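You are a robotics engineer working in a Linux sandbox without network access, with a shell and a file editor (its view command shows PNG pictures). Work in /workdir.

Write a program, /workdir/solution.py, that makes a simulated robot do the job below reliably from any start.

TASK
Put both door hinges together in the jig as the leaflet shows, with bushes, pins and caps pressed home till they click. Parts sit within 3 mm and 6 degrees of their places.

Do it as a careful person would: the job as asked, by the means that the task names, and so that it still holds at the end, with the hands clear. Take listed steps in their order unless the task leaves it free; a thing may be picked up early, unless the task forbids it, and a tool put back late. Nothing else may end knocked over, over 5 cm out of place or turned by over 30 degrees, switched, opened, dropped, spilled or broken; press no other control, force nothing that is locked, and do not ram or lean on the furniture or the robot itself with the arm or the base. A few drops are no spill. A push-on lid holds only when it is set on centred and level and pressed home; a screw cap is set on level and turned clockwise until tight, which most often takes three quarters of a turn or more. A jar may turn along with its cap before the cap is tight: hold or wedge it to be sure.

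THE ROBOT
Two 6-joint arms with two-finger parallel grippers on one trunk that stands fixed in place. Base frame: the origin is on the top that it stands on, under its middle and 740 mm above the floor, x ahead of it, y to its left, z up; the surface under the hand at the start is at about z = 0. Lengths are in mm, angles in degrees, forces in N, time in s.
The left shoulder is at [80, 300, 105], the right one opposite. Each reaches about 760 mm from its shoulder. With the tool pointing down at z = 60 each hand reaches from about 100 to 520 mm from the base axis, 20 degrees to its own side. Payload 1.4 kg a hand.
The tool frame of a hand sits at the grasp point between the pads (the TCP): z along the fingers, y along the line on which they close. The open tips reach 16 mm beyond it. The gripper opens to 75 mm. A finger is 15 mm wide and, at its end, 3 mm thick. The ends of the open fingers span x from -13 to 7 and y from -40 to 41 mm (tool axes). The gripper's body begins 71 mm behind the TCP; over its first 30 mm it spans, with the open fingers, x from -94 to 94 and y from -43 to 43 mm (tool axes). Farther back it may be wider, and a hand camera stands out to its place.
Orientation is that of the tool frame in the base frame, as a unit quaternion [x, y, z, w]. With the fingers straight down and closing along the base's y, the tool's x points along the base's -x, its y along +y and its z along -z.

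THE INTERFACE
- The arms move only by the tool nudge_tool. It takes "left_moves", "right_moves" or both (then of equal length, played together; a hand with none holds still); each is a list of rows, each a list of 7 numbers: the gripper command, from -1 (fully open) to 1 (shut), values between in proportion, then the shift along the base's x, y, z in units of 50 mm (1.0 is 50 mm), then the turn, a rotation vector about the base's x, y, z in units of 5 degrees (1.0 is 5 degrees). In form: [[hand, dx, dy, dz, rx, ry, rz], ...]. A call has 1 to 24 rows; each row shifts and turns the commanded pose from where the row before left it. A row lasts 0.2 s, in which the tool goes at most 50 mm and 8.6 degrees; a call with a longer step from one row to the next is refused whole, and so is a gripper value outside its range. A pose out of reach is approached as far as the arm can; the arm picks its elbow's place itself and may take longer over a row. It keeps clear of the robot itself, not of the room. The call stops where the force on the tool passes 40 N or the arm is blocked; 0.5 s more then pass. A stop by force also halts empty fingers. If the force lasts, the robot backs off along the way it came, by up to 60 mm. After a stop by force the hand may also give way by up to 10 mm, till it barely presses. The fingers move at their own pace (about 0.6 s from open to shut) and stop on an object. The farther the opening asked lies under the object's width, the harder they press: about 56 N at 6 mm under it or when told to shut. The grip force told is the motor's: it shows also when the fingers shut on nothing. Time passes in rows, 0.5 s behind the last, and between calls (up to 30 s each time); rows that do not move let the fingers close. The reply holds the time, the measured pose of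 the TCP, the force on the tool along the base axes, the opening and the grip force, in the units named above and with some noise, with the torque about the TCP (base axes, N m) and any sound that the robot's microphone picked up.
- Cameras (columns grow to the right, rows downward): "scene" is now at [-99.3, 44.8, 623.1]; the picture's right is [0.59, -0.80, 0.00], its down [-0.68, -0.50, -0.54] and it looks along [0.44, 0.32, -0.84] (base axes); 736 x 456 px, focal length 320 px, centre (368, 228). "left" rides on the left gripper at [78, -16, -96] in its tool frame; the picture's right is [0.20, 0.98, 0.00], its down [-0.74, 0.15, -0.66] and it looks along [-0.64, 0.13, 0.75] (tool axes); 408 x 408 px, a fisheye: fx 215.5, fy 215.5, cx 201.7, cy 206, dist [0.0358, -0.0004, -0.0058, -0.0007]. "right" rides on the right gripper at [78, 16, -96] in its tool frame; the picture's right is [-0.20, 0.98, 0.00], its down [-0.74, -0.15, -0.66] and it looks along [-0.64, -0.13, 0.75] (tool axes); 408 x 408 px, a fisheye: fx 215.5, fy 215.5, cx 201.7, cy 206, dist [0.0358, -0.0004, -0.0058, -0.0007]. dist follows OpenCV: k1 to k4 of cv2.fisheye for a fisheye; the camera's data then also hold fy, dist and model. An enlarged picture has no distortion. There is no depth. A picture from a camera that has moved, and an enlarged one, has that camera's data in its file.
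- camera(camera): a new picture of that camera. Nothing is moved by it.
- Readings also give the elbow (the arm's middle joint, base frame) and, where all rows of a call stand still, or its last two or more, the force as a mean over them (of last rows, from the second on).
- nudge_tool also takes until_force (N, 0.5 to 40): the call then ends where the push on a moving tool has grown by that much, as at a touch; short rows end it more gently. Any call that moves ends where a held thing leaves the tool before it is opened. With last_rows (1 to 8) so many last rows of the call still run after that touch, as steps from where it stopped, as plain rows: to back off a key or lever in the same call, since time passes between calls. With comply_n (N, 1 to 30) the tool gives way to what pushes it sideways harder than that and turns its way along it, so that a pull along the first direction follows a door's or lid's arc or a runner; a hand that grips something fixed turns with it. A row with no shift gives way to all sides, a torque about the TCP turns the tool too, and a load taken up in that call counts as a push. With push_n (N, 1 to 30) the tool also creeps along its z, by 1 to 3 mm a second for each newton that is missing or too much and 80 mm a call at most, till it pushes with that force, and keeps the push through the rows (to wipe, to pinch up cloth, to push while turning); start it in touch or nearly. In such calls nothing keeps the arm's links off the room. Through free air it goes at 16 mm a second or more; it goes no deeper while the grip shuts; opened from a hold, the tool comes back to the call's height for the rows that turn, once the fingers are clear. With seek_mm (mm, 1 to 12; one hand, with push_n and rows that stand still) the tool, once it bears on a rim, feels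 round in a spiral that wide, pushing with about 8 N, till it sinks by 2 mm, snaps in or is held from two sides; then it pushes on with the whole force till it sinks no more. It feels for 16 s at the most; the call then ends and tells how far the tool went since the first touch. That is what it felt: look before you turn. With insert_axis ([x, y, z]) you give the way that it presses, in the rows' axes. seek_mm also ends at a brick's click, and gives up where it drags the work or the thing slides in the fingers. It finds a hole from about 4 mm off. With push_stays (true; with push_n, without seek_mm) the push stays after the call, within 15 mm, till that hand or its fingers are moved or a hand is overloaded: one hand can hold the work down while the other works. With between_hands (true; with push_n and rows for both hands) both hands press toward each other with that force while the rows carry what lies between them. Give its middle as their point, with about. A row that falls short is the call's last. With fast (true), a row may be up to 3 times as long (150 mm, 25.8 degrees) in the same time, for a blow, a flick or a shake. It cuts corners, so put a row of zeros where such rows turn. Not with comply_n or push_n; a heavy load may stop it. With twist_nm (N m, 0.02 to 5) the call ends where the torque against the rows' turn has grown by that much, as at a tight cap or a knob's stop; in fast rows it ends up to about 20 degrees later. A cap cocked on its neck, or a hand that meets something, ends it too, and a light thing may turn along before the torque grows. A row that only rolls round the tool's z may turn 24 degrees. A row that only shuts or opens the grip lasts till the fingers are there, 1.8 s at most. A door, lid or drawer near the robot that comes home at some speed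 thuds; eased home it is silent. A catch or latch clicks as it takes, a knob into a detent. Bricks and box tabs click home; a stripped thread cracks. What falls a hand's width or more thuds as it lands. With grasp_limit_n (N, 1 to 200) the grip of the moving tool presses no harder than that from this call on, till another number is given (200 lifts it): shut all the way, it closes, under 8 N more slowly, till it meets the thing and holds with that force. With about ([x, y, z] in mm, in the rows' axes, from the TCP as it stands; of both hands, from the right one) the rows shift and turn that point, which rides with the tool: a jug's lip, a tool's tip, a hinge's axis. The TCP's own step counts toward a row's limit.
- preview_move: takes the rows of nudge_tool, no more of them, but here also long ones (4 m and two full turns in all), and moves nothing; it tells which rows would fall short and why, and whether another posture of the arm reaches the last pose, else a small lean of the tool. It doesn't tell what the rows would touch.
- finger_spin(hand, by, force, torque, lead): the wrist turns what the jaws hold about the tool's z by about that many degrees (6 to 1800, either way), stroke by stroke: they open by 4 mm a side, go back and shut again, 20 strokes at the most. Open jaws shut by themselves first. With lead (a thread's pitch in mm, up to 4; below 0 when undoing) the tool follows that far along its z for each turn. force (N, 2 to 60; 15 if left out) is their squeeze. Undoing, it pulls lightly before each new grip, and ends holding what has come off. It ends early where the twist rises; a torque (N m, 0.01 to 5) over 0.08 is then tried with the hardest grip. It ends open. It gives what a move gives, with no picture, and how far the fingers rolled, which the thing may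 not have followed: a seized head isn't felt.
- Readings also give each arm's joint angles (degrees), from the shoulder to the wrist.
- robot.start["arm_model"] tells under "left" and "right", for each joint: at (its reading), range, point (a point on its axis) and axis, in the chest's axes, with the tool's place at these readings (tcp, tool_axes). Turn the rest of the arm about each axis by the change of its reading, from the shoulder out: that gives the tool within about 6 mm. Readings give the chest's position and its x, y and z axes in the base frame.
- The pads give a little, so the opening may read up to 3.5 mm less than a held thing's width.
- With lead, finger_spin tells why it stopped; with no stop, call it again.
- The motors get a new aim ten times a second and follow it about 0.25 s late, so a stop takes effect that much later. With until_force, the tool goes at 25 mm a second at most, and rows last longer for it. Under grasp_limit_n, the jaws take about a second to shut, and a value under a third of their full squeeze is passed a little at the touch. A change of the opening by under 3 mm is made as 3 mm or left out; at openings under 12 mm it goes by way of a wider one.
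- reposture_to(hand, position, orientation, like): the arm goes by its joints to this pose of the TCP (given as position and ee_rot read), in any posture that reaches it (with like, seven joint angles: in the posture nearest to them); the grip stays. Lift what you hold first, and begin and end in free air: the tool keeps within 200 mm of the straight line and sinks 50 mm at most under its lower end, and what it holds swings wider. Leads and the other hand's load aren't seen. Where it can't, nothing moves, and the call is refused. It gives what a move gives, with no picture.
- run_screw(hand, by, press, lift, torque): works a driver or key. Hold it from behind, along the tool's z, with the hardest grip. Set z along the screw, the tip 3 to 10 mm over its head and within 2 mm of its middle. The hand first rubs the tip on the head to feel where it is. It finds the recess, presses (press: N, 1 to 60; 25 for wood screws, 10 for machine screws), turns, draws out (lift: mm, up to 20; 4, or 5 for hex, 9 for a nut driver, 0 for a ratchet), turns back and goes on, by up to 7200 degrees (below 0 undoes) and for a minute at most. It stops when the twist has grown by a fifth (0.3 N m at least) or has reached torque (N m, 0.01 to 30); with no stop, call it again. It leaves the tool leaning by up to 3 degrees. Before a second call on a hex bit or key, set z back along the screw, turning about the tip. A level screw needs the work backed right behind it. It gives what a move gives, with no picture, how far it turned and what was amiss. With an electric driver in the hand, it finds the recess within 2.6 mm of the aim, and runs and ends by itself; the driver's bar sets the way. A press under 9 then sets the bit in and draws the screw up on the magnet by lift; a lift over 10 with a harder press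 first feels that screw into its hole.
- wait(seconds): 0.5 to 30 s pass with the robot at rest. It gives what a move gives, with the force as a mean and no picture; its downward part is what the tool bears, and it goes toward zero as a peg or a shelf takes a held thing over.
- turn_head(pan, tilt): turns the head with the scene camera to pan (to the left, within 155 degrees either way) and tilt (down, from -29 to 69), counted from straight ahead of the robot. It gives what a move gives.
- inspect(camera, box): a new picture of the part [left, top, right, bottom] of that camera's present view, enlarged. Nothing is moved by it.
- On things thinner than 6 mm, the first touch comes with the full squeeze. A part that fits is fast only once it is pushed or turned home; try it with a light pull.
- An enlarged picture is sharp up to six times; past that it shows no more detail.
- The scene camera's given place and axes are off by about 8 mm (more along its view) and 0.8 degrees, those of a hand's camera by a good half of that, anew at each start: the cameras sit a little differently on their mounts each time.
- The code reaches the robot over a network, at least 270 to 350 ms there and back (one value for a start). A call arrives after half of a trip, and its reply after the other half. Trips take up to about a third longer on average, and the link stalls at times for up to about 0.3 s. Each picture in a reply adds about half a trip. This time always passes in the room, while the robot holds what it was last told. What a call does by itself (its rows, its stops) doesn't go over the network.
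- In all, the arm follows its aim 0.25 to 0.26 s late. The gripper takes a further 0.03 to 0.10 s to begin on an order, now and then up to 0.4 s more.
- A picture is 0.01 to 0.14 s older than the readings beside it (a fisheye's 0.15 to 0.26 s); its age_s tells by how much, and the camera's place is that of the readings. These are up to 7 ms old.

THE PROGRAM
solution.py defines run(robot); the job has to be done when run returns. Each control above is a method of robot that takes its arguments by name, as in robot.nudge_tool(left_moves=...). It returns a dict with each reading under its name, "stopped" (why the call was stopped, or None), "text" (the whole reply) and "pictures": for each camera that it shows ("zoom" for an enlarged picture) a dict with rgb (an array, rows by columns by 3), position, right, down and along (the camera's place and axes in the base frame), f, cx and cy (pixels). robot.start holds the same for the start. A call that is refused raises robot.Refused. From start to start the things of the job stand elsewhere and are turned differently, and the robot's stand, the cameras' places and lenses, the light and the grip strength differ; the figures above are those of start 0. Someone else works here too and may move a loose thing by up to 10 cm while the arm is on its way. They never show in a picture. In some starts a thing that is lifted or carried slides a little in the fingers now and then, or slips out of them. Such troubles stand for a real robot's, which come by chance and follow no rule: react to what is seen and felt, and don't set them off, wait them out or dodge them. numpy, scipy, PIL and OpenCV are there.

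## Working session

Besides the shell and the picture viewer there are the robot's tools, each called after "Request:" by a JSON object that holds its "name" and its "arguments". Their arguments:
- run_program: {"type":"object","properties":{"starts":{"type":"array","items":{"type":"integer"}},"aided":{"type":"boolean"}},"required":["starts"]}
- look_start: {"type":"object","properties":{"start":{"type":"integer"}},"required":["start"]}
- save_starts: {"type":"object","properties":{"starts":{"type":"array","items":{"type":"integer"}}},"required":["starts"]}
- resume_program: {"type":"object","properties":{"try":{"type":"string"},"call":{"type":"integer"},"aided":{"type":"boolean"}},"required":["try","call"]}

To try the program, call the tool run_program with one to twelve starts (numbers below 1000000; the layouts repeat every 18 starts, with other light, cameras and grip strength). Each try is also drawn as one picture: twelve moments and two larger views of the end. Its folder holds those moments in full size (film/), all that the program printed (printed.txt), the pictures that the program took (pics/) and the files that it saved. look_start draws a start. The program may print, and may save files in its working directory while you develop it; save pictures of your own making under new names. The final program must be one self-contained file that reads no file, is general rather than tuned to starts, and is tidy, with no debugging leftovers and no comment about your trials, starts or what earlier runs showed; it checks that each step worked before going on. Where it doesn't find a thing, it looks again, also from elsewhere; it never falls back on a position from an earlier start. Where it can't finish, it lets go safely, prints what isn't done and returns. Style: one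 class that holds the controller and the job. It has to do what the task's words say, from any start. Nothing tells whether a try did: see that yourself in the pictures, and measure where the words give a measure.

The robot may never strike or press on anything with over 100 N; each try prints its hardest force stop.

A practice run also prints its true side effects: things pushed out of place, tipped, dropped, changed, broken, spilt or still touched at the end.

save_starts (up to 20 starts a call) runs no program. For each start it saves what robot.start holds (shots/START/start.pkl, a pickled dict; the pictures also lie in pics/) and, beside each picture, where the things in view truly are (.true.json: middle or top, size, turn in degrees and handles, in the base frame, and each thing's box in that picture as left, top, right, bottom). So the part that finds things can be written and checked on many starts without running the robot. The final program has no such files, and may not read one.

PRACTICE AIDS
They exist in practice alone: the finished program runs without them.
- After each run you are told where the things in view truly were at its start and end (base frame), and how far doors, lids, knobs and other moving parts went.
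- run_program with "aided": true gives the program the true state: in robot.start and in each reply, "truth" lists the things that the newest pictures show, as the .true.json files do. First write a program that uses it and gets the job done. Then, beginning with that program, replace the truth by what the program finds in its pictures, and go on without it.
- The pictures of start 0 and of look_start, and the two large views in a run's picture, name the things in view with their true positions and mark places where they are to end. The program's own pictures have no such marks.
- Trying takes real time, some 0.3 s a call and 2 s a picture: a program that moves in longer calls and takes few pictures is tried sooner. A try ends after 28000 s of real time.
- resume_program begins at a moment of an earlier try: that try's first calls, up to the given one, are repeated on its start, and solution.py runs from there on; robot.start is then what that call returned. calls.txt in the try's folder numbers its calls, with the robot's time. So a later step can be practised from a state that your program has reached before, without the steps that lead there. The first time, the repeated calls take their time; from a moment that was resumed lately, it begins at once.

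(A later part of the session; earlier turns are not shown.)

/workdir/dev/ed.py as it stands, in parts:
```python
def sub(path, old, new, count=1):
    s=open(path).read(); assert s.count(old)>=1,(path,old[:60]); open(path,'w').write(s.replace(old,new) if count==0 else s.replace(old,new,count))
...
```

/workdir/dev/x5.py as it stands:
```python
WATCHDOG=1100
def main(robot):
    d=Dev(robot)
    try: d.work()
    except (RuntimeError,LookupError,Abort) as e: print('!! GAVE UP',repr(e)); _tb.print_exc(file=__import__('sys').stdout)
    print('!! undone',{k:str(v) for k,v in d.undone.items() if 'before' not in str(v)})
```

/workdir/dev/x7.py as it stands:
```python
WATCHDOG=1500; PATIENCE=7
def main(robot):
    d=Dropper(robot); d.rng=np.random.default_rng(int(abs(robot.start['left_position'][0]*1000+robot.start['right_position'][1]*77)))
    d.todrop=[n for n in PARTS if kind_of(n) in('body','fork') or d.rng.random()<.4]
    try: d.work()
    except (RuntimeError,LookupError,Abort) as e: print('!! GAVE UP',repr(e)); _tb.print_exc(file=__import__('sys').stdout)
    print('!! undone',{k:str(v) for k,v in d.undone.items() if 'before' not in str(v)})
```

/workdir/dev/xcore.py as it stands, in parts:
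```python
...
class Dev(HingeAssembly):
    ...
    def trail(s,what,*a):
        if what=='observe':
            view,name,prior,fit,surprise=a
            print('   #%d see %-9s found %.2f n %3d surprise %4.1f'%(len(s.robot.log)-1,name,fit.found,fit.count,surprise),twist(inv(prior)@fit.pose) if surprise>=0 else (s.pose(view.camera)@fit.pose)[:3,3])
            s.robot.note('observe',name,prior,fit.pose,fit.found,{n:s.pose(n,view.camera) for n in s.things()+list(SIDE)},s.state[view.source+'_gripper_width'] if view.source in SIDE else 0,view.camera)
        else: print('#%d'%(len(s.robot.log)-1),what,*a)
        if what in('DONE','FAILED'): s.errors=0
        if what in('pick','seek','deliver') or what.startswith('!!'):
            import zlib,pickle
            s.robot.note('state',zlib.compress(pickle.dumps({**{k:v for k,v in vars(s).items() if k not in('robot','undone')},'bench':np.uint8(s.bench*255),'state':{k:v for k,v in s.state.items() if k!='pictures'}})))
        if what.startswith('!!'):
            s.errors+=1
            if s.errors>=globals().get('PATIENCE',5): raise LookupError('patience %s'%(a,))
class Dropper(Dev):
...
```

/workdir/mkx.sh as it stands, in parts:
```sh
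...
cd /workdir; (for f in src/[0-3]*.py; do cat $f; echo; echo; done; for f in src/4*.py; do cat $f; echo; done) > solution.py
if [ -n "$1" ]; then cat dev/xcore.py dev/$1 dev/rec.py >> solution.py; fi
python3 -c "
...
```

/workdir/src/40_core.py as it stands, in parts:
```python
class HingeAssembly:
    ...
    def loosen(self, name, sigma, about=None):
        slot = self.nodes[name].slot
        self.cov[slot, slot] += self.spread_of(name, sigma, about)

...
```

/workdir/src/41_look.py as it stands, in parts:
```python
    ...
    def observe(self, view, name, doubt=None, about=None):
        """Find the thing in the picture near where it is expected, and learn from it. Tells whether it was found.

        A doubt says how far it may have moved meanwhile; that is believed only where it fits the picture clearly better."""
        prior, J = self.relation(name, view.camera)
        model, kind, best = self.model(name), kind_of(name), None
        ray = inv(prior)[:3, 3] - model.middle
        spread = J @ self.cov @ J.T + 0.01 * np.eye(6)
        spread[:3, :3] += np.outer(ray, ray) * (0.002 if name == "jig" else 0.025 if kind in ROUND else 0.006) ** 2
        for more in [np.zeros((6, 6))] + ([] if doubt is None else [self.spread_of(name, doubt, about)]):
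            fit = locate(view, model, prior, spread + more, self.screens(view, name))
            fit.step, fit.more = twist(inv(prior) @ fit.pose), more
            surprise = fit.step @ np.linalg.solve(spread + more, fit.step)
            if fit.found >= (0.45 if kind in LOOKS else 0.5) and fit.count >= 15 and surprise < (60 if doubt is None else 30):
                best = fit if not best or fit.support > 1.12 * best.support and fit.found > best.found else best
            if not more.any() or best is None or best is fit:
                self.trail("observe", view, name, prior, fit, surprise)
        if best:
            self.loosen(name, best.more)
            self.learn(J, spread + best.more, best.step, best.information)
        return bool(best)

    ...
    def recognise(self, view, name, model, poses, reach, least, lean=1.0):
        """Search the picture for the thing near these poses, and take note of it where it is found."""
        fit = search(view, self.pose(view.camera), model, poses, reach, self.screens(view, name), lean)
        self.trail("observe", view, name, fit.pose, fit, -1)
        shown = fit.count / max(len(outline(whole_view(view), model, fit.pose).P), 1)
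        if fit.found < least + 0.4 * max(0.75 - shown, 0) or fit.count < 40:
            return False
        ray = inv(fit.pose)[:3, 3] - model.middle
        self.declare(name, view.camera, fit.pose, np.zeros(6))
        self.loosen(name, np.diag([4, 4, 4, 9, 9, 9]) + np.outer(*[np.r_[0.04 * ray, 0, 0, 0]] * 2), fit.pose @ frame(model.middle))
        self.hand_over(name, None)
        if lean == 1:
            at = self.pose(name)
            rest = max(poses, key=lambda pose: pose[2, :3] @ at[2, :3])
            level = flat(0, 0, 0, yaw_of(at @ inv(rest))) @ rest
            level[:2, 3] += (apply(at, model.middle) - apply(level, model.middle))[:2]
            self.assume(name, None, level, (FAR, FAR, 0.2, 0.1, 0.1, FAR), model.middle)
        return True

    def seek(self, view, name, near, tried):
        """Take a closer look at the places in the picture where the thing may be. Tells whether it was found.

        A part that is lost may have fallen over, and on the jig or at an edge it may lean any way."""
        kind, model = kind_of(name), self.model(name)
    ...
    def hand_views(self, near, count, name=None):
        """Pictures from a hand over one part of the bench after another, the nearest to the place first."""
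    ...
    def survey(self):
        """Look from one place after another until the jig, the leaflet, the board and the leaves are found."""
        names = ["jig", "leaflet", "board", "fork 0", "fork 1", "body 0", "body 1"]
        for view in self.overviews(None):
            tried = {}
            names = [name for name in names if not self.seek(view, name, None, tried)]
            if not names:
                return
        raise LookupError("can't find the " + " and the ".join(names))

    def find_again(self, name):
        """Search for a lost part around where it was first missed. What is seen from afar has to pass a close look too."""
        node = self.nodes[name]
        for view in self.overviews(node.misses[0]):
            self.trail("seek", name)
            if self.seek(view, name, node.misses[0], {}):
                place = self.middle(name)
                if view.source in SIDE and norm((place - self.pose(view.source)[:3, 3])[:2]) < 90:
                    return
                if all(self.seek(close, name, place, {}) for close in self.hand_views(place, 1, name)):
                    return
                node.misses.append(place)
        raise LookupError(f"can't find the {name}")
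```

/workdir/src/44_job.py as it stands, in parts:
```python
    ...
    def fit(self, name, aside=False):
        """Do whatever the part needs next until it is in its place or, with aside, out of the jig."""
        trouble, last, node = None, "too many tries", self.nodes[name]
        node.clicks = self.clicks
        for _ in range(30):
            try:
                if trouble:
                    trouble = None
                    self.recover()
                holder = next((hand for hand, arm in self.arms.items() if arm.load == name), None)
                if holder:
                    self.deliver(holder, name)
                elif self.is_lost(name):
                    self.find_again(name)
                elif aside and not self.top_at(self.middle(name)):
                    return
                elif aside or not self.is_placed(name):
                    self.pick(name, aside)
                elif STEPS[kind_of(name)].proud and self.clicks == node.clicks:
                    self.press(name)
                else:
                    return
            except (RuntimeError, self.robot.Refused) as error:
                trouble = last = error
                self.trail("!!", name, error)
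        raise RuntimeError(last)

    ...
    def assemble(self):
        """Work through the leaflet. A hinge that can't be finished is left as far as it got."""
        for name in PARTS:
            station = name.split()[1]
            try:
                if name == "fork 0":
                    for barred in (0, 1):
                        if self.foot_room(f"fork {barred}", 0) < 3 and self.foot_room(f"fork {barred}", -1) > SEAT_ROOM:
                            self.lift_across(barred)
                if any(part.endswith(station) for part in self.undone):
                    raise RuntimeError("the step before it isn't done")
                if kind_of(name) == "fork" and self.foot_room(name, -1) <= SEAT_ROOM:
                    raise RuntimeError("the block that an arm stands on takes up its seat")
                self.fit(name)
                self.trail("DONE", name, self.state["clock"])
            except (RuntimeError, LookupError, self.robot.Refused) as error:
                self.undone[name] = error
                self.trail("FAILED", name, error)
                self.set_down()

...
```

```bash
cd /workdir && cat src/40_core.py src/42_move.py
```

```text
class HingeAssembly:
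    """Keeps a running estimate of the robot and the parts, moves the arms, and works through the leaflet."""

    def __init__(self, robot):
        self.robot = robot
        self.state = robot.start
        self.nodes = {}
        self.cov = np.zeros((0, 0))
        self.head = self.read_pose(robot.start["pictures"]["scene"])
        self.declare("scene camera", "head", np.eye(4), (5, 5, 8, 0.6, 0.6, 0.6))
        self.gains = {camera: white_balance(picture["rgb"]) for camera, picture in robot.start["pictures"].items()}
        self.arms = {}
        for hand in SIDE:
            tool = self.reading(hand)
            joints = backward(hand, tool)
            self.arms[hand] = SimpleNamespace(aim=tool, joints=joints, lag=np.zeros(6), bias=np.zeros(6), opening=75.0, load=None,
                                              width=0.0, aside=False, place=None, rest=joints, parked=True, known=False, barred=[], steady=FAR)
            self.declare(hand + " offsets", None, np.zeros(6), (1.2, 0.8, 1.2, 2.5, 2.5, 3.0))
            self.declare(hand + " slack", None, np.zeros(6), SLACK)
            self.declare(hand + " camera", hand, MOUNT[hand], (4, 4, 4, 0.35, 0.35, 0.35))
        self.wall = self.active = None
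        self.bench = np.zeros(GRID.shape[:2], np.float32)
        self.chance = np.random.default_rng(0)
        self.clicks = 0
        self.undone = {}

    # ---------------------------------------------------------- the estimate
    def declare(self, name, parent, value, sigma):
        """Start the estimate of a pose in its parent's frame (or of six joint errors) afresh."""
        if name not in self.nodes:
            self.nodes[name] = SimpleNamespace(slot=slice(len(self.cov), len(self.cov) + 6), misses=[], tries=0, clicks=0)
            self.cov = np.pad(self.cov, (0, 6))
        node = self.nodes[name]
        node.parent, node.value, node.lost = parent, value, False
        self.cov[node.slot] = self.cov[:, node.slot] = 0
        self.loosen(name, sigma)

    def spread_of(self, name, sigma, about=None):
        """The covariance of a doubt along a pose's own axes, or along those of a frame given in its parent's."""
        A = np.eye(6) if about is None else carry(inv(self.nodes[name].value) @ about)
        return A @ (np.diag(np.square(sigma)) if np.ndim(sigma) == 1 else sigma) @ A.T

    def loosen(self, name, sigma, about=None):
        slot = self.nodes[name].slot
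        self.cov[slot, slot] += self.spread_of(name, sigma, about)

    def joint_errors(self, hand, joints):
        return self.nodes[hand + " offsets"].value + self.nodes[hand + " slack"].value + wrist_sag(hand, joints)

    def true_joints(self, hand):
        arm = self.arms[hand]
        return arm.joints + self.joint_errors(hand, arm.joints) - arm.lag

    def trace(self, name):
        """The pose in the base frame, and how it depends on everything that is estimated."""
        J = np.zeros((6, len(self.cov)))
        if name in (None, "head"):
            return (self.head if name else np.eye(4)), J
        if name in SIDE:
            frames = chain(name, self.true_joints(name))
            J[:, self.nodes[name + " offsets"].slot] = J[:, self.nodes[name + " slack"].slot] = joint_axes(frames)
            return frames[-1], J
        node = self.nodes[name]
        T, J = self.trace(node.parent)
        T = T @ node.value
        J[:, node.slot] += carry(T)
        return T, J

    def pose(self, name, within=None):
        return inv(self.trace(within)[0]) @ self.trace(name)[0]

    def relation(self, name, within):
        (T, J), (W, K) = self.trace(name), self.trace(within)
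        return inv(W) @ T, carry(inv(T)) @ (J - K)

    def learn(self, J, spread, step, information):
        """Pass a correction of one relative pose on to everything that it depends on."""
        gain = self.cov @ J.T @ np.linalg.inv(spread)
        self.cov -= gain @ (spread - np.linalg.inv(np.linalg.inv(spread) + information)) @ gain.T
        self.cov = (self.cov + self.cov.T) / 2
        change = gain @ step
        for node in self.nodes.values():
            node.value = node.value + change[node.slot] if node.value.ndim == 1 else node.value @ screw(change[node.slot])

    def assume(self, name, within, pose, sigma, point=(0, 0, 0)):
        """Learn that the thing has this pose within another, to sigma along the other's axes at a point of the thing."""
        now, J = self.relation(name, within)
        spread = J @ self.cov @ J.T + 1e-4 * np.eye(6)
        A = carry(inv(frame(apply(now, point))) @ now)
        information = A.T @ np.diag(1 / np.square(sigma, dtype=float)) @ A
        self.learn(J, spread, np.linalg.solve(np.linalg.inv(spread) + information, information @ twist(inv(now) @ pose)), information)

    def hand_over(self, name, parent):
        """From now on the thing moves with another parent."""
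        node = self.nodes[name]
        node.value, J = self.relation(name, parent)
        node.parent = parent
        A = np.eye(len(self.cov))
        A[node.slot] = J
        self.cov = A @ self.cov @ A.T

    def is_lost(self, name):
        return name in self.nodes and (self.nodes[name].lost or self.is_lost(self.nodes[name].parent))

    def riders(self, carrier):
        """All that moves with the carrier."""
        return [rider for name in self.things() if self.nodes[name].parent == carrier for rider in [name] + self.riders(name)]

    def things(self):
        return [name for name in self.nodes if kind_of(name) in SHAPES and not self.is_lost(name)]

    def model(self, name):
        if name in SIDE:
            return finger_shape(round(self.state[name + "_gripper_width"], 1))
        return SHAPES[kind_of(name)]

    def middle(self, name):
        return apply(self.pose(name), self.model(name).middle)

    def bounds(self, name, margin=0.0):
        model = self.model(name)
        low, high = ((-25, model.low[1] + 12, -20), (10, model.high[1] - 12, 16)) if name in SIDE else (model.low, model.high)
        return apply(self.pose(name), corners(np.subtract(low, margin), np.add(high, margin)))

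    def trail(self, *what):
        pass
    # ---------------------------------------------------------------- moving
    def reading(self, hand):
        return frame(self.state[hand + "_position"], Rotation.from_quat(self.state[hand + "_ee_rot"]).as_matrix())

    def ask(self, control, **arguments):
        """Work a control. Note the sounds and readings, and what the joints' motion does to their play and their errors."""
        reply = getattr(self.robot, control)(**arguments)
        self.clicks += any(word in str(reply.get("heard")) for word in ("snap", "click"))
        if "left_position" not in reply:
            return reply
        self.state = reply
        for hand, arm in self.arms.items():
            joints = backward(hand, self.reading(hand))
            moved = joints - arm.joints
            arm.joints, arm.lag = joints, np.clip(arm.lag + moved * (np.abs(moved) > 0.1), -PLAY, PLAY)
            slack = self.nodes[hand + " slack"]
            keep = np.exp(-(np.abs(moved).clip(0.1, 1.5) - 0.1) / 4 - (np.abs(moved).max().clip(0.1) - 0.1) / 40)
            slack.value = slack.value * keep
            self.cov[slack.slot] *= keep[:, None]
            self.cov[:, slack.slot] *= keep
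            self.loosen(hand + " slack", SLACK * np.sqrt(1 - keep ** 2))
        return reply

    def send(self, hand, aims, check=False):
        """Play the aims as rows, with check after a preview, and complain if they fall short or the load is gone."""
        arm, rows, poses = self.arms[hand], [], [self.arms[hand].aim]
        for aim in aims:
            last = poses[-1]
            shift, turn = aim[:3, 3] - last[:3, 3], rotvec(aim @ inv(last))
            count = int(max(norm(shift) / 49, norm(turn) / 8.4)) + 1
            rows += [[float(v) for v in np.r_[1 - arm.opening / 37.5, shift / 50 / count, turn / 5 / count]]] * count
            poses += [frame(last[:3, 3] + shift * t, rot(turn * t) @ last[:3, :3]) for t in np.arange(1, count + 1) / count]
        for first in range(0, len(rows), 24):
            moves, ends = {hand + "_moves": rows[first:first + 24]}, poses[first + 1:first + 25]
            if check and self.falls_short(hand, self.ask("preview_move", **moves), ends):
                raise RuntimeError(f"the {hand} arm would meet the robot")
            reply = self.ask("nudge_tool", **moves)
            arm.aim, short = ends[-1], self.falls_short(hand, reply, ends)
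            if short:
                arm.aim, arm.steady = min(poses[first + short - 1:first + 25], key=lambda aim: norm((aim - self.reading(hand))[:3, 3])), 0
            if reply["stopped"]:
                for each in SIDE:
                    self.arms[each].aim = self.reading(each)
            if arm.load and reply[hand + "_gripper_width"] < max(arm.width - 4, arm.width / 2):
                self.lose(self.let_go(hand, None), "slipped out")
            if reply["stopped"] or short:
                raise RuntimeError(f"the {hand} arm was stopped: {reply['stopped'] or 'out of reach'}")

    def falls_short(self, hand, reply, aims):
        """The number of the first row that falls short by the reply, or 0. Postures like that one get less room from now on."""
        told = re.search(r"\(row (\d+):[^()]*short by", reply["text"])
        if told:
            arm, joints = self.arms[hand], backward(hand, aims[min(int(told[1]), len(aims)) - 1])
            posture = joints + self.joint_errors(hand, joints)
            known = sum(norm((posture - barred) * JOINT_WEIGHT) < 12 for barred, _, _ in arm.barred)
            arm.barred.append((posture, max(own_room(hand, joints, arm.opening), 0) + 4 + 4 * known, 14))
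        return min(int(told[1]), len(aims)) if told else 0

    def follow(self, hand, postures, push=None, check=False):
        """Go through the true joint postures, aiming ahead of each by what friction, play and the load take away.

        With push, the tool may touch something, and is to press down with that force at the end."""
        arm, last, aims = self.arms[hand], self.true_joints(hand), []
        errors, lag = self.joint_errors(hand, postures[-1]), arm.lag
        loads = [(apply(self.pose(name, hand), centre), Z * weight) for name in self.riders(hand) for centre, weight in [WEIGHTS[kind_of(name)]]]
        for k, posture in enumerate(postures):
            way = np.clip((posture - last) / 0.08, -1, 1)
            lag = np.clip(lag + 2 * PLAY * way, -PLAY, PLAY)
            lead = yielding(hand, posture, loads + [(14 * Z, -Z * (push or 0) * (k + 1) / len(postures))])
            aims.append(forward(hand, posture - errors + lag + arm.bias + FRICTION * way + lead))
            last = posture
        self.send(hand, aims, check)
        if push is None:
            miss = (last - errors + lag - arm.joints) * (np.abs(way) > 0.7)
            arm.steady += 1
            if arm.steady < 8:  # after a row fell short, the pose that the robot was left aiming at has to be learnt
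                arm.aim = forward(hand, backward(hand, arm.aim) - miss / arm.steady)
            else:
                arm.bias = np.clip(arm.bias + 0.3 * np.clip(miss, -0.6, 0.6), -1.5, 1.5)

    def line(self, hand, goal, pace=12.0, push=None):
        """Take the tool straight to the true pose, by pace mm a row."""
        start = self.pose(hand)
        shift, turn = goal[:3, 3] - start[:3, 3], rotvec(goal @ inv(start))
        count = int(max(norm(shift) / pace, norm(turn) / 3)) + 1
        postures = backward(hand, np.array([frame(start[:3, 3] + shift * t, rot(turn * t) @ start[:3, :3])
                                            for t in np.arange(1, count + 1) / count]))
        if joint_room(hand, postures - self.joint_errors(hand, postures[-1])).min() < -0.5:
            raise RuntimeError(f"the {hand} arm doesn't reach")
        self.follow(hand, postures, push)

    def settle(self, hand, goal, tolerance, pace=5.0):
        """Go to the pose, and again while the readings say that the tool is off it sideways by more than the tolerance."""
        for attempt in range(4):
            self.line(hand, goal, pace)
            miss = self.pose(hand)[:3, 3] - goal[:3, 3]
            self.trail("settle", miss)
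            if attempt and norm(miss) > 7:
                self.arms[hand].barred.append((backward(hand, goal), 100, 4))
                raise RuntimeError(f"the {hand} hand met something")
            if norm(miss[:2]) < tolerance and abs(miss[2]) < 1.2:
                return

    def go(self, hand, goal):
        """Take the tool to the true pose on a clear path, slowing down at the end."""
        postures, last = [], self.true_joints(hand)
        for stop in self.path(hand, backward(hand, goal)):
            a, b = forward(hand, last), forward(hand, stop)
            count = int(max(np.abs(stop - last).max() / 7, norm(a[:3, 3] - b[:3, 3]) / 36, norm(rotvec(b @ inv(a))) / 7)) + 1
            postures += [last + (stop - last) * t for t in np.arange(1, count + 1) / count]
            postures.insert(-1, stop + 0.25 * (last - stop) / count)
            last = stop
        self.follow(hand, postures, check=True)

    def lift(self, hand, by):
        """Raise the tool by that much, or by as much of it as the arm's joints allow."""
        goals = np.array([shifted(self.pose(hand), Z * by * share) for share in (1, 0.75, 0.5, 0.25, 0)])
        room = self.room(hand, backward(hand, goals), self.arms[hand].opening, self.true_joints(OTHER[hand]))[:, 0]
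        self.line(hand, goals[np.argmax(room >= min(-2, room[-1] - 2))], 10)

    def grip(self, hand, opening):
        self.arms[hand].opening = float(np.clip(opening, 0, 75))
        self.send(hand, [self.arms[hand].aim])

    def let_go(self, hand, parent):
        """Note that the hand's load now rests on the parent."""
        name, self.arms[hand].load = self.arms[hand].load, None
        self.hand_over(name, parent)
        return name

    def lose(self, name, how):
        """Note that the part isn't where it was thought to be."""
        self.nodes[name].misses.append(self.middle(name))
        self.hand_over(name, None)
        self.nodes[name].lost = True
        raise RuntimeError(f"the {name} {how}")
```

```bash
cd /workdir && cat src/43_plan.py src/00_head.py dev/rec.py dev/ed.py
```

```text
    # -------------------------------------------------------------- planning
    def room(self, hand, postures, opening, other=None, skip=None):
        """For each true posture, in mm: the room to the robot itself, the room to the things, and the height of the lowest point.

        other is the posture of the other arm, at rest if left out. With skip, that thing and the load don't count."""
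        arm, far = self.arms[hand], OTHER[hand]
        read = postures - self.joint_errors(hand, arm.joints)
        own = np.minimum(own_room(hand, read, opening) - 5, own_room(hand, postures, opening) + 2)
        own -= np.max([less * np.exp(-(norm((postures - barred) * JOINT_WEIGHT) / wide) ** 2) for barred, less, wide in arm.barred] + [0 * own], axis=0)
        own = np.minimum(own, 4 * (joint_room(hand, read) - 1.5))
        frames, balls, far_balls = chain(hand, postures), arm_balls(hand, opening), arm_balls(far, 75)
        P = place_balls(frames, balls)
        between = cdist(P.reshape(-1, 3), place_balls(chain(far, self.arms[far].rest if other is None else other), far_balls))
        own = np.minimum(own, ((between - far_balls[:, 4]).min(1).reshape(len(P), -1) - balls[:, 4]).min(1) - 20)
        own = np.minimum(own, (P @ self.wall[:3] + self.wall[3] - balls[:, 4]).min(1) - 15)
        big = balls[(balls[:, 0] > 1) & ((balls[:, 0] < 6) | (balls[:, 3] < -50))]
        balls = [finger_tips(opening), big + [0, 0, 0, 0, 5]]
        load = self.riders(hand)
        if load and not skip:
            points = np.vstack([apply(self.pose(name, hand), self.model(name).dots[::3]) for name in load])
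            balls.append(np.c_[np.full(len(points), 6), points, np.zeros(len(points))])
            P = place_balls(frames, balls[-1])
            gaps = [rod_distance(P, a, b) - r for a, b, r in MAST] + [foot_gap(P), norm(P - frames[1][:, None, :3, 3]) - 42]
            own = np.minimum(own, np.min(gaps, axis=(0, 2)) - 4)
        balls = np.vstack(balls)
        P, radius, tools = place_balls(frames, balls), balls[:, 4], frames[-1]
        height = (P[..., 2] - radius).min(1)
        things = height.copy()
        for name in set(self.things()) - {skip, *load}:
            model, at = self.model(name), self.pose(name)
            k = np.flatnonzero(gap_to(model, apply(inv(at), tools[:, :3, 3]), 0) < (600 if name == "leaflet" else 150))
            if len(k):
                gap = (gap_to(model, apply(inv(at), P[k]), 75 if name == "leaflet" else 45) - radius).min(1) - 12 * (name == "leaflet")
                dots = apply(at, model.dots)
                dots = dots[(dots[:, 2] > height[k].min() - 12) & (cdist(dots, tools[k, :3, 3]).min(1) < 100)]
                if len(dots):
                    local = np.float32(dots - tools[k, None, :3, 3]) @ np.float32(tools[k, :3, :3])
                    gap = np.minimum(gap, finger_gap(local, opening).min(1))
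                things[k] = np.minimum(things[k], gap)
        return np.c_[own, things, height]

    def path(self, hand, goal):
        """Postures through which the arm gets to the goal posture, above the parts and clear of everything."""
        start, other = self.true_joints(hand), self.true_joints(OTHER[hand])
        opening = max(self.arms[hand].opening, self.state[hand + "_gripper_width"])
        ends = forward(hand, np.array([start, goal]))

        def spare(postures):
            return self.room(hand, postures, opening, other) - (0, 10, FLOOR)

        at_ends = spare(np.array([start, goal])).clip(None, 0) - 1
        if at_ends[1, 0] < -8 or at_ends[1, 1] < -13:
            raise RuntimeError(f"the {hand} arm has no room there")

        def free(a, b):
            postures = a + (b - a) * np.linspace(0, 1, int(np.abs(b - a).max() / 2.5) + 2)[:, None]
            away = norm(forward(hand, postures)[:, None, :2, 3] - ends[:, :2, 3])[..., None]
            return (spare(postures) > (at_ends + away * (0.1, 0.1, 0.5) - (0, 0, 3)).min(1).clip(None, 0)).all()

        if free(start, goal):
            return [goal]
        low, high = sorted((start[0], goal[0]))
        draws = np.random.default_rng(0).uniform((low - 25, 110, 95, -10, -115), (high + 25, 480, 260, 55, 115), (900, 5))
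        vias = backward(hand, np.array([outward(hand, turn, r, z, pitch) for turn, r, z, pitch, _ in draws]))
        vias[:, 5] = draws[:, 4]
        vias = np.vstack([backward(hand, np.array([shifted(T, Z * z) for T in ends for z in (15, 30, 50, 75)])), vias])
        margins = spare(vias)
        good = (margins > 0).all(1)
        nodes, tight = np.vstack([start, goal, vias[good]]), np.r_[0, 0, 15 / (margins[good, 0] + 5)]
        lengths = cdist(nodes * JOINT_WEIGHT, nodes * JOINT_WEIGHT) ** 1.5 * (1 + tight + tight[:, None])
        link = lru_cache(maxsize=None)(lambda i, j: free(nodes[i], nodes[j]))
        for _ in range(120):
            way, onward = [0], dijkstra(lengths, indices=1, return_predecessors=True)[1]
            while onward[way[-1]] >= 0:
                way.append(onward[way[-1]])
            blocked = [(i, j) for i, j in zip(way, way[1:]) if not link(i, j)]
            if way[-1] == 1 and not blocked:
                stops = [0]
                while stops[-1] != 1:
                    stops.append(next(j for j in way[::-1] if link(stops[-1], j)))
                return nodes[stops[1:]]
            for i, j in blocked:
                lengths[i, j] = lengths[j, i] = np.inf
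        self.arms[hand].barred.append((goal, 400, 3))
        raise RuntimeError(f"the {hand} arm finds no path")

    def costs(self, hand, tools, opening, skip=None):
        """What each run of tool poses costs: more near limits and things, and infinite where the arm can't go."""
        postures = backward(hand, tools)
        ease = joint_room(hand, postures).min(1)
        own, things, opening = np.zeros(len(tools)), np.zeros(len(tools)), np.broadcast_to(opening, len(tools))
        for width in set(opening[ease > 0]):
            k = np.flatnonzero((opening == width) & (ease > 0))
            own[k], things[k], _ = self.room(hand, postures[k].reshape(-1, 6), width, skip=skip).reshape(len(k), -1, 3).min(1).T
        cost = 6 / (things.clip(0.1) + 0.5) + 40 / (own.clip(0) + 4) + 20 / (ease.clip(0) + 3) + np.abs(postures[:, 0, 5]) / 150
        return np.where((own > 0) & (things > 0.7), cost, np.inf)

    def grip_costs(self, hand, name, grips, way, spare):
        """What it costs to hold the part with each grip through the way's poses, with the fingers open by spare."""
        return self.costs(hand, np.array(way) @ grips.pose[:, None], grips.width + spare, name)

    @staticmethod
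    def best_carry(grips, costs_from, costs_to):
        """The cheapest hand and grip for a carry. A round part may arrive turned about its axis."""
        best = SimpleNamespace(cost=np.inf, place=None)
        for hand in costs_from:
            arrival = np.full(grips.family.max(initial=0) + 1, np.inf)
            np.minimum.at(arrival, grips.family, costs_to[hand])
            total = costs_from[hand] + grips.dislike + arrival[grips.family]
            if total.min(initial=np.inf) < best.cost:
                k = total.argmin()
                best = SimpleNamespace(cost=total[k], hand=hand, grip=grips.pose[k], width=grips.width[k], place=None)
        return best

    def way_up(self, name, pose):
        """The poses of a part as it is lifted off a place or lowered onto it."""
        return [pose, shifted(pose, Z * max(40, FLOOR + 10 - apply(pose, self.model(name).middle)[2] - 12))]

    def way_in(self, name):
        """The poses of a part on the way to its seat, the last one first."""
        step = STEPS[kind_of(name)]
        if kind_of(name) == "fork" and self.has_entered(name):
            return [self.seat(name)]
        (start, _, _), (y, z, _) = step.stops[0], step.stops[-1]
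        return [self.seat(name) @ frame(place) for place in ((0, y, z - step.give), (0, start, z - step.give), (0, start, step.hover))]

    def relay(self, name, grips, costs_from, first=None):
        """A free place on the bench where the part can be put down to be taken anew, and the carry to it.

        Best is one from which it can go on to its seat, next one where it lies more upright than now, and last any other."""
        kind, tilt, best = kind_of(name), tilt_of(self.pose(name)), SimpleNamespace(cost=np.inf, place=None)
        costs_from = {hand: costs for hand, costs in costs_from.items() if costs.min() < np.inf}
        usable = np.isin(grips.family, [family for costs in costs_from.values() for family in grips.family[costs < np.inf]])
        grips, costs_from = chosen(grips, usable), {hand: costs[usable] for hand, costs in costs_from.items()}
        every = grips_of(kind, True)
        to_seat = {hand: self.grip_costs(hand, name, every, self.way_in(name), 7) for hand in SIDE}
        usable = np.isin(every.family, every.family[np.minimum(*to_seat.values()) < np.inf])
        every, to_seat = chosen(every, usable), {hand: costs[usable] for hand, costs in to_seat.items()}
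        free = cv2.erode(np.uint8(self.bench > 0.5), np.ones((21, 21))) > 0
        for other in set(self.things()) - {name, *self.riders(name)}:
            free &= gap_to(self.model(other), apply(inv(self.pose(other)), GRID + 5 * Z), 0) > 65
        spots = GRID[free]
        spots = spots[np.argsort(norm(spots - self.middle("jig")) * self.chance.uniform(1, 3, len(spots)))]
        lies = [rest for rest in rests(kind)[kind == "pin":] if tilt_of(rest) < tilt + 20 or kind == "pin" and tilt_of(rest) < 100]
        places = [flat(*spot[:2], 5 * (kind in ROUND and tilt > 135), self.chance.uniform(0, 360)) @ lies[k % 2 * self.chance.integers(len(lies))]
                  for k, spot in enumerate(spots[:1500:6])]
        for k, place in enumerate([first] * (first is not None) + places * bool(costs_from)):
            way = self.way_up(name, place)
            carry_to = self.best_carry(grips, costs_from, {hand: self.grip_costs(hand, name, grips, way, 10) for hand in costs_from})
            if carry_to.cost + 15 < best.cost:
                onward = self.best_carry(every, {hand: self.grip_costs(hand, name, every, way, 14) for hand in SIDE}, to_seat)
                carry_to.cost += 8 + min(onward.cost, 1000 + 5 * tilt_of(place) + self.chance.uniform(0, 150))
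                carry_to.place = place
                best = min(best, carry_to, key=lambda option: option.cost)
            if best.cost < 26 + k:
                break
        return best

    def stances(self, point, heights):
        """Tool poses above a point from which the hand's camera sees it."""
        return np.array([frame(np.r_[point[:2], z], pointing(yaw, pitch)) for z in heights
                         for pitch in (-15, 0, 15, 30) for yaw in range(0, 360, 20)])

    def choose_rest(self, hand):
        """Find the posture in which the arm is least in the way of the work."""
        arm, far = self.arms[hand], foot(OTHER[hand])
        tools = np.array([outward(hand, turn, r, z, pitch)
                          for r, z, pitch in ((200, 150, 0), (300, 150, 10), (400, 150, 25)) for turn in range(-150, 151, 10)])
        postures = np.vstack([self.true_joints(hand), backward(hand, tools)])
        balls = arm_balls(hand, 40)
        P = place_balls(chain(hand, postures), balls)
        work = [self.middle(name) for name in self.things() if name != "leaflet" and norm(self.middle(name) - far) < 720]
        rods = [rod for p in work for rod in ((p, p + 250 * Z), (p + 250 * Z, far + 250 * Z))]
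        cost = sum(np.exp(-(rod_distance(P, a, b) - balls[:, 4]) / 50).sum(1) for a, b in rods)
        cost = cost + norm((postures - postures[0]) * JOINT_WEIGHT) / 100
        cost[1:] += 1000 * (self.room(hand, postures[1:], 75, self.true_joints(OTHER[hand]))[:, :2].min(1) < 20)
        arm.rest, arm.parked = postures[0], True
        for _ in range(4):
            best = cost.argmin()
            if best == 0:
                return
            with suppress(RuntimeError):
                self.path(hand, postures[best])
                arm.rest, arm.parked = postures[best], False
                return
            cost[1:] += 1000 * (np.abs(postures[1:, 0] - postures[best, 0]) < 35)
"""Assemble two door hinges in their jig."""
import re
from contextlib import suppress
from functools import lru_cache
from itertools import product
from types import SimpleNamespace

import cv2
import numpy as np
from scipy.sparse.csgraph import dijkstra
from scipy.spatial import ConvexHull
from scipy.spatial.distance import cdist
from scipy.spatial.transform import Rotation


# ---------------------------------------------------------------- DEV ONLY
import pickle as _pickle, time as _time, traceback as _tb
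np.set_printoptions(precision=2, suppress=True, linewidth=200)
class Rec:
    def __init__(s, robot):
        s._r = robot; s.start = robot.start; s.Refused = robot.Refused; s.log = [('start', {}, s._strip(robot.start))]; s.notes = []
    def _strip(s, r):
        d = {k: v for k, v in r.items() if k != 'pictures'}
        d['pictures'] = {c: {k: v for k, v in p.items() if k != 'rgb'} for c, p in r.get('pictures', {}).items()}
        return d
    def __getattr__(s, name):
        f = getattr(s._r, name)
        def call(**k):
            try:
                r = f(**k)
            except s.Refused as e:
                s.log.append((name, k, {'refused': str(e)})); raise
            s.log.append((name, k, s._strip(r))); return r
        return call
    def note(s, *a): s.notes.append((len(s.log) - 1,) + a)
    def save(s): _pickle.dump((s.log, s.notes), open('log.pkl', 'wb'))
def run(robot):
    import signal, threading, os, sys
    r = Rec(robot); limit = globals().get('WATCHDOG', 420)
    def bark(*a): raise KeyboardInterrupt('watchdog')
    def kill(): print('WATCHDOG KILL'); sys.stdout.flush(); r.save(); os._exit(1)
    t = threading.Timer(limit + 40, kill); t.daemon = True; t.start()
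    try: signal.signal(signal.SIGALRM, bark); signal.alarm(limit)
    except Exception as e: print('no alarm', e)
    t0 = _time.time(); real_out = sys.stdout; sys.stdout = open('log.txt', 'w', buffering=1)
    try: main(r)
    except BaseException: print('!!', _tb.format_exc()); print(_tb.format_exc()[-600:], file=real_out)
    finally:
        try: signal.alarm(0)
        except Exception: pass
        t.cancel(); r.save(); sys.stdout.close(); sys.stdout = real_out; print(''.join(l[:160] for l in open('log.txt') if l.startswith('!!'))[-900:], end=''); print('real %.0f s, cpu %.0f s, %d calls' % (_time.time() - t0, _time.process_time(), len(r.log)))
def sub(path, old, new, count=1):
    s=open(path).read(); assert s.count(old)>=1,(path,old[:60]); open(path,'w').write(s.replace(old,new) if count==0 else s.replace(old,new,count))
def between(path,a,b,new):
    s=open(path).read(); i=s.index(a); j=s.index(b,i+1) if b else len(s); open(path,'w').write(s[:i]+new+s[j:])
A,M,V,C,L,MV,P,J=['/workdir/src/'+x for x in '15_arm.py 25_models.py 30_vision.py 40_core.py 41_look.py 42_move.py 43_plan.py 44_job.py'.split()]
```

```bash
cd /workdir && python3 - <<'E'
exec(open('dev/ed.py').read())
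sub(L,"""            self.loosen(name, best.more)
            self.learn""","""            if best.more.any():
                self.loosen(name, best.more)
            self.learn""")
sub(L,'''"""Look from one place after another until the jig, the leaflet, the board and the leaves are found."""''','''"""Look from one place after another until the jig, the leaflet, the board and the leaves are found."""''')
sub(L,'''raise LookupError("can't find the " + " and the ".join(names))''','''raise RuntimeError("can't find the " + " and the ".join(names))''')
sub(L,'''"""Search for a lost part around where it was first missed. What is seen from afar has to pass a close look too."""''','''"""Search for a lost part around where it was first missed, and tell whether it was found.

        What is seen from afar has to pass a close look too."""''')
sub(L,'''< 90:
                    return
                if all(self.seek(close, name, place, {}) for close in self.hand_views(place, 1, name)):
                    return
                node.misses.append(place)
        raise LookupError(f"can't find the {name}")''','''< 90:
                    return True
                if all(self.seek(close, name, place, {}) for close in self.hand_views(place, 1, name)):
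                    return True
                node.misses.append(place)
        return False''')
sub(J,'''                    self.find_again(name)
''','''                    if not self.find_again(name):
                        last = "it can't be found"
                        break
''')
sub(J,"(RuntimeError, LookupError, self.robot.Refused)","(RuntimeError, self.robot.Refused)")
sub(J,'''                if name == "fork 0":
''','''                if name == "fork 0" and not self.undone:
''')
sub('dev/xcore.py',"raise LookupError('patience","raise RuntimeError('patience")
for f in('dev/x5.py','dev/x7.py'): sub(f,"(RuntimeError,LookupError,Abort)","(RuntimeError,Abort)")
E
grep -n "would meet\|pick" runs/028_start21/log.txt | head -20; cat src/25_models.py | sed -n 95,200p; ./mkx.sh x5.py
```

```text
8:#8 pick body 0 right 9.137300886703134 6.1 [  0.   0. 180.]
11:#13 pick body 1 right 17.085043688517555 6.1 [  7.85  -0.   179.83]
17:#21 pick fork 1 right 18.183718051279563 30.0 [-15.69  15.69  89.  ]
20:#26 pick fork 1 left 27.401799391953123 30.0 [-39.04 -39.04 -83.72]
22:#31 pick fork 1 left 27.401799391953123 30.0 [-39.04 -39.04 -83.72]
24:#32 pick fork 1 left 30.6561295209734 30.0 [-46.72 -46.72 -80.93]
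26:#33 pick fork 1 right 33.327760938891636 8.0 [  0.   0. 120.]
27:#36 !! fork 1 the right arm would meet the robot
28:#36 FAILED fork 0 patience ('fork 1', RuntimeError('the right arm would meet the robot'))
36:!! undone {'body 0': "'right'", 'body 1': "'right'", 'fork 0': "patience ('fork 1', RuntimeError('the right arm would meet the robot'))"}


def finger_gap(P, opening, spare=0.0):
    """How far points in the tool frame lie outside the fingers, whose outsides are grown by spare."""
    x, y, back = P[..., 0], np.abs(P[..., 1]) - opening / 2, 16 - P[..., 2]
    outside = np.maximum(np.maximum(0.96 * (y - 2.6 - 0.3 * back), x - 6.3 - 0.035 * back), -0.7 * (x + 7.5 + 1.03 * back))
    return np.maximum(np.maximum(outside - spare, -y), np.maximum(-back, back - 75))


def finger_tips(opening):
    return np.array([(6, x, s * (opening / 2 + y), 16, 0) for x in (-7.5, 6.3) for y in (0, 2.6) for s in (-1, 1)])


# The directions in a part's frame that may point down when it has fallen over.
FALLEN = {
    "body": [(0, 1, 0), (0.95, -0.32, 0), (-0.95, -0.32, 0), (0, -0.23, 0.97)],
    "fork": [(0, -1, 0), (0.97, 0.26, 0), (-0.97, 0.26, 0), (0, -0.75, 0.66), (0.7, 0.19, 0.69), (-0.7, 0.19, 0.69), (0, 0.48, 0.88)],
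    "bush": [(0.99, 0, -0.15), (0, 0, 1)],
    "pin": [(1, 0, -0.09), (0, 0, 1)],
    "roller": [(1, 0, 0)],
    "cap": [(1, 0, 0), (0, 0, 1)],
}


@lru_cache(maxsize=None)
def rests(kind):
    """The poses in which the thing can lie on a level top with its middle over the origin, the upright one first.

    A pin stands upright only in a hole of the board."""
    points = np.vstack([piece.points for piece in SHAPES[kind].solids])
    middle, poses = SHAPES[kind].dots.mean(0) * (0, kind not in ROUND, 1), []
    for down in unit(np.array([-Z] + FALLEN.get(kind, []))):
        R = rot(unit(np.cross(down, -Z) + 1e-6 * Y) * np.degrees(np.arccos(-down[2])))
        poses.append(frame(((points - middle) @ down).max() * Z - R @ middle, R))
    if kind == "pin":
        poses[0][2, 3] = BOARD["pin"][1] - BOARD_TOP
    return poses


# Where a part is pinched: the point between the pads, the line they close on (None: any line across a round part),
# the part's width there, and how much less such a grip is liked.
PINCHES = {
    "body": [((0, 29, 23), 0, 16, 0), ((0, 22, 24), 0, 16, 1), ((0, 35, 26.5), 0, 16, 2), ((0, 29, 7), 0, 16, 8),
             ((0, 49, 38.5), 90, 6.1, 4), ((0, 0, 20), None, 25.8, 25)]
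            + [((x, 49, z), 90, 6.1, 10) for x in (-22, 22) for z in (8, 37)],
    "fork": [((0, -24, 39), 0, 30, 0), ((0, -17, 39), 0, 30, 1), ((0, -3, 40), 0, 30, 8), ((0, -10, 4), 0, 30, 12),
             ((0, -39, 5), 0, 30, 12), ((0, -28.1, 55), None, 8, 25)]
            + [((x, -47.6, z), 90, 4.7, 12) for x in (-25, 25) for z in (14, 38)],
    "bush": [((0, 0, 27.3), None, 22, 0), ((0, 0, 4), None, 14, 30)],
    "pin": [((0, 0, 51), None, 18, 0), ((0, 0, 48), None, 18, 3), ((0, 0, 6), None, 10, 30)],
    "roller": [((0, 0, 9), None, 24, 0)],
    "cap": [((0, 0, 8.5), None, 16, 0), ((0, 0, 2), None, 16, 30)],
}
PAD = np.array([-1.5, 0, 9.0])  # that point in the tool frame
SLIDE = np.array([1, 0.03, 1, 0.1, 3, 0.1])  # how a held part moves between the pads, if it does
ROUND = ("bush", "pin", "roller", "cap")
LOOKS = {"jig": "yellow", "bush": "brass", "roller": "blue", "cap": "red"}
BOARD = {"cap": (-75, BOARD_TOP), "roller": (-25, BOARD_TOP), "bush": (25, BOARD_TOP), "pin": (75, 5)}  # x and z of its places
WEIGHTS = {"body": ((0, 29, 18), 3.3), "fork": ((0, -29, 24), 2.2), "pin": ((0, 0, 32), 0.5), "bush": ((0, 0, 17), 0.2),
           "roller": ((0, 0, 6), 0.1), "cap": ((0, 0, 6), 0)}  # the centre of mass and the weight in N
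DEAR = 26.0  # a carry that costs more than this is weighed against one with a regrip on the way
SEAT_ROOM = -2.0  # a part that would reach farther than this into an arm's foot can't be seated
FLOOR = 72.0  # what the arms carry about stays above this height


@lru_cache(maxsize=None)
def grips_of(kind, steep):
    """The ways to hold a part: tool poses in its frame, with the width, a dislike and the family of each.

    Without steep, the fingers come from above the part. Grips of one family differ only by a turn about a round part's axis."""
    rows, model = [], SHAPES[kind]
    for point, line, width, dislike in PINCHES[kind]:
        for pitch, shallow in product(range(-180, 180, 10) if steep else range(-35, 41, 5), (0, 3) if steep and kind in ROUND else (0,)):
            family = len(rows)
            for yaw in range(0, 360, 15 + 15 * (dislike > 20)) if line is None else (line + 90, line - 90):
                R = pointing(yaw, pitch)
                grip = frame(point - R @ (PAD + shallow * Z), R)
                if finger_gap(apply(inv(grip), model.dots), width + 5, 1.5).min() > 1.5:
                    rows.append((grip, width, dislike + 2 * shallow + min((pitch / 10) ** 2, 20), family if kind in ROUND else len(rows)))
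    pose, width, dislike, family = map(np.array, zip(*rows))
    return SimpleNamespace(pose=pose, width=width, dislike=dislike, family=family)


def chosen(grips, which):
    return SimpleNamespace(**{key: column[which] for key, column in vars(grips).items()})


def step_of(host, seat, hover, entry, stops, give, proud=0.0, rest=0.0, tips=0.0):
    return SimpleNamespace(host=host, seat=np.array(seat), hover=hover, entry=entry, stops=stops, give=give, proud=proud, rest=rest, tips=tips)


# The leaflet's steps, in their order. A leaf's seat is given from its station, any other in the frame of the part's host.
# From the hover height over the seat the part comes down to where it enters and is fed in by way of the stops (y, z, how
# far short it may stay), aiming past each by give. One that snaps in may stand proud by so much, and likely rests at that
# height, before it is pressed with the fingertips that far apart.
STEPS = {
    "body": step_of("jig", (0, 15.2, PAD_TOP), 42, 17.5, [(0, 13.5, 1.6), (0, 0, 7.5)], 2.5),
    "bush": step_of("body", (0, 0, 3.8), 46, 26.2, [(0, 22.5, 1.4), (0, 10, 5)], 2.0, 14, 1.2, 14),
    "fork": step_of("body", (0, 15.2, PLATE_TOP), 50, 6, [(-32, 0, 2.2), (-16, 0, 3), (0, 0, 1.2)], 2.5),
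    "pin": step_of("fork", (0, 0, 0.5), 64, 43.5, [(0, 40, 1.4), (0, 33.5, 1.6), (0, 27, 3)], 3.0, 34, 25),
    "roller": step_of("fork", (0, -28.1, 44), 34, 21, [(0, 17, 1.5), (0, 4, 5)], 2.0),
    "cap": step_of("fork", (0, -28.1, 56), 24, 9, [(0, 5, 1.8)], 2.5, 9, 3),
}
PARTS = [f"{kind} {station}" for kind in STEPS for station in (0, 1)]
ok 0.6805388927459717
```

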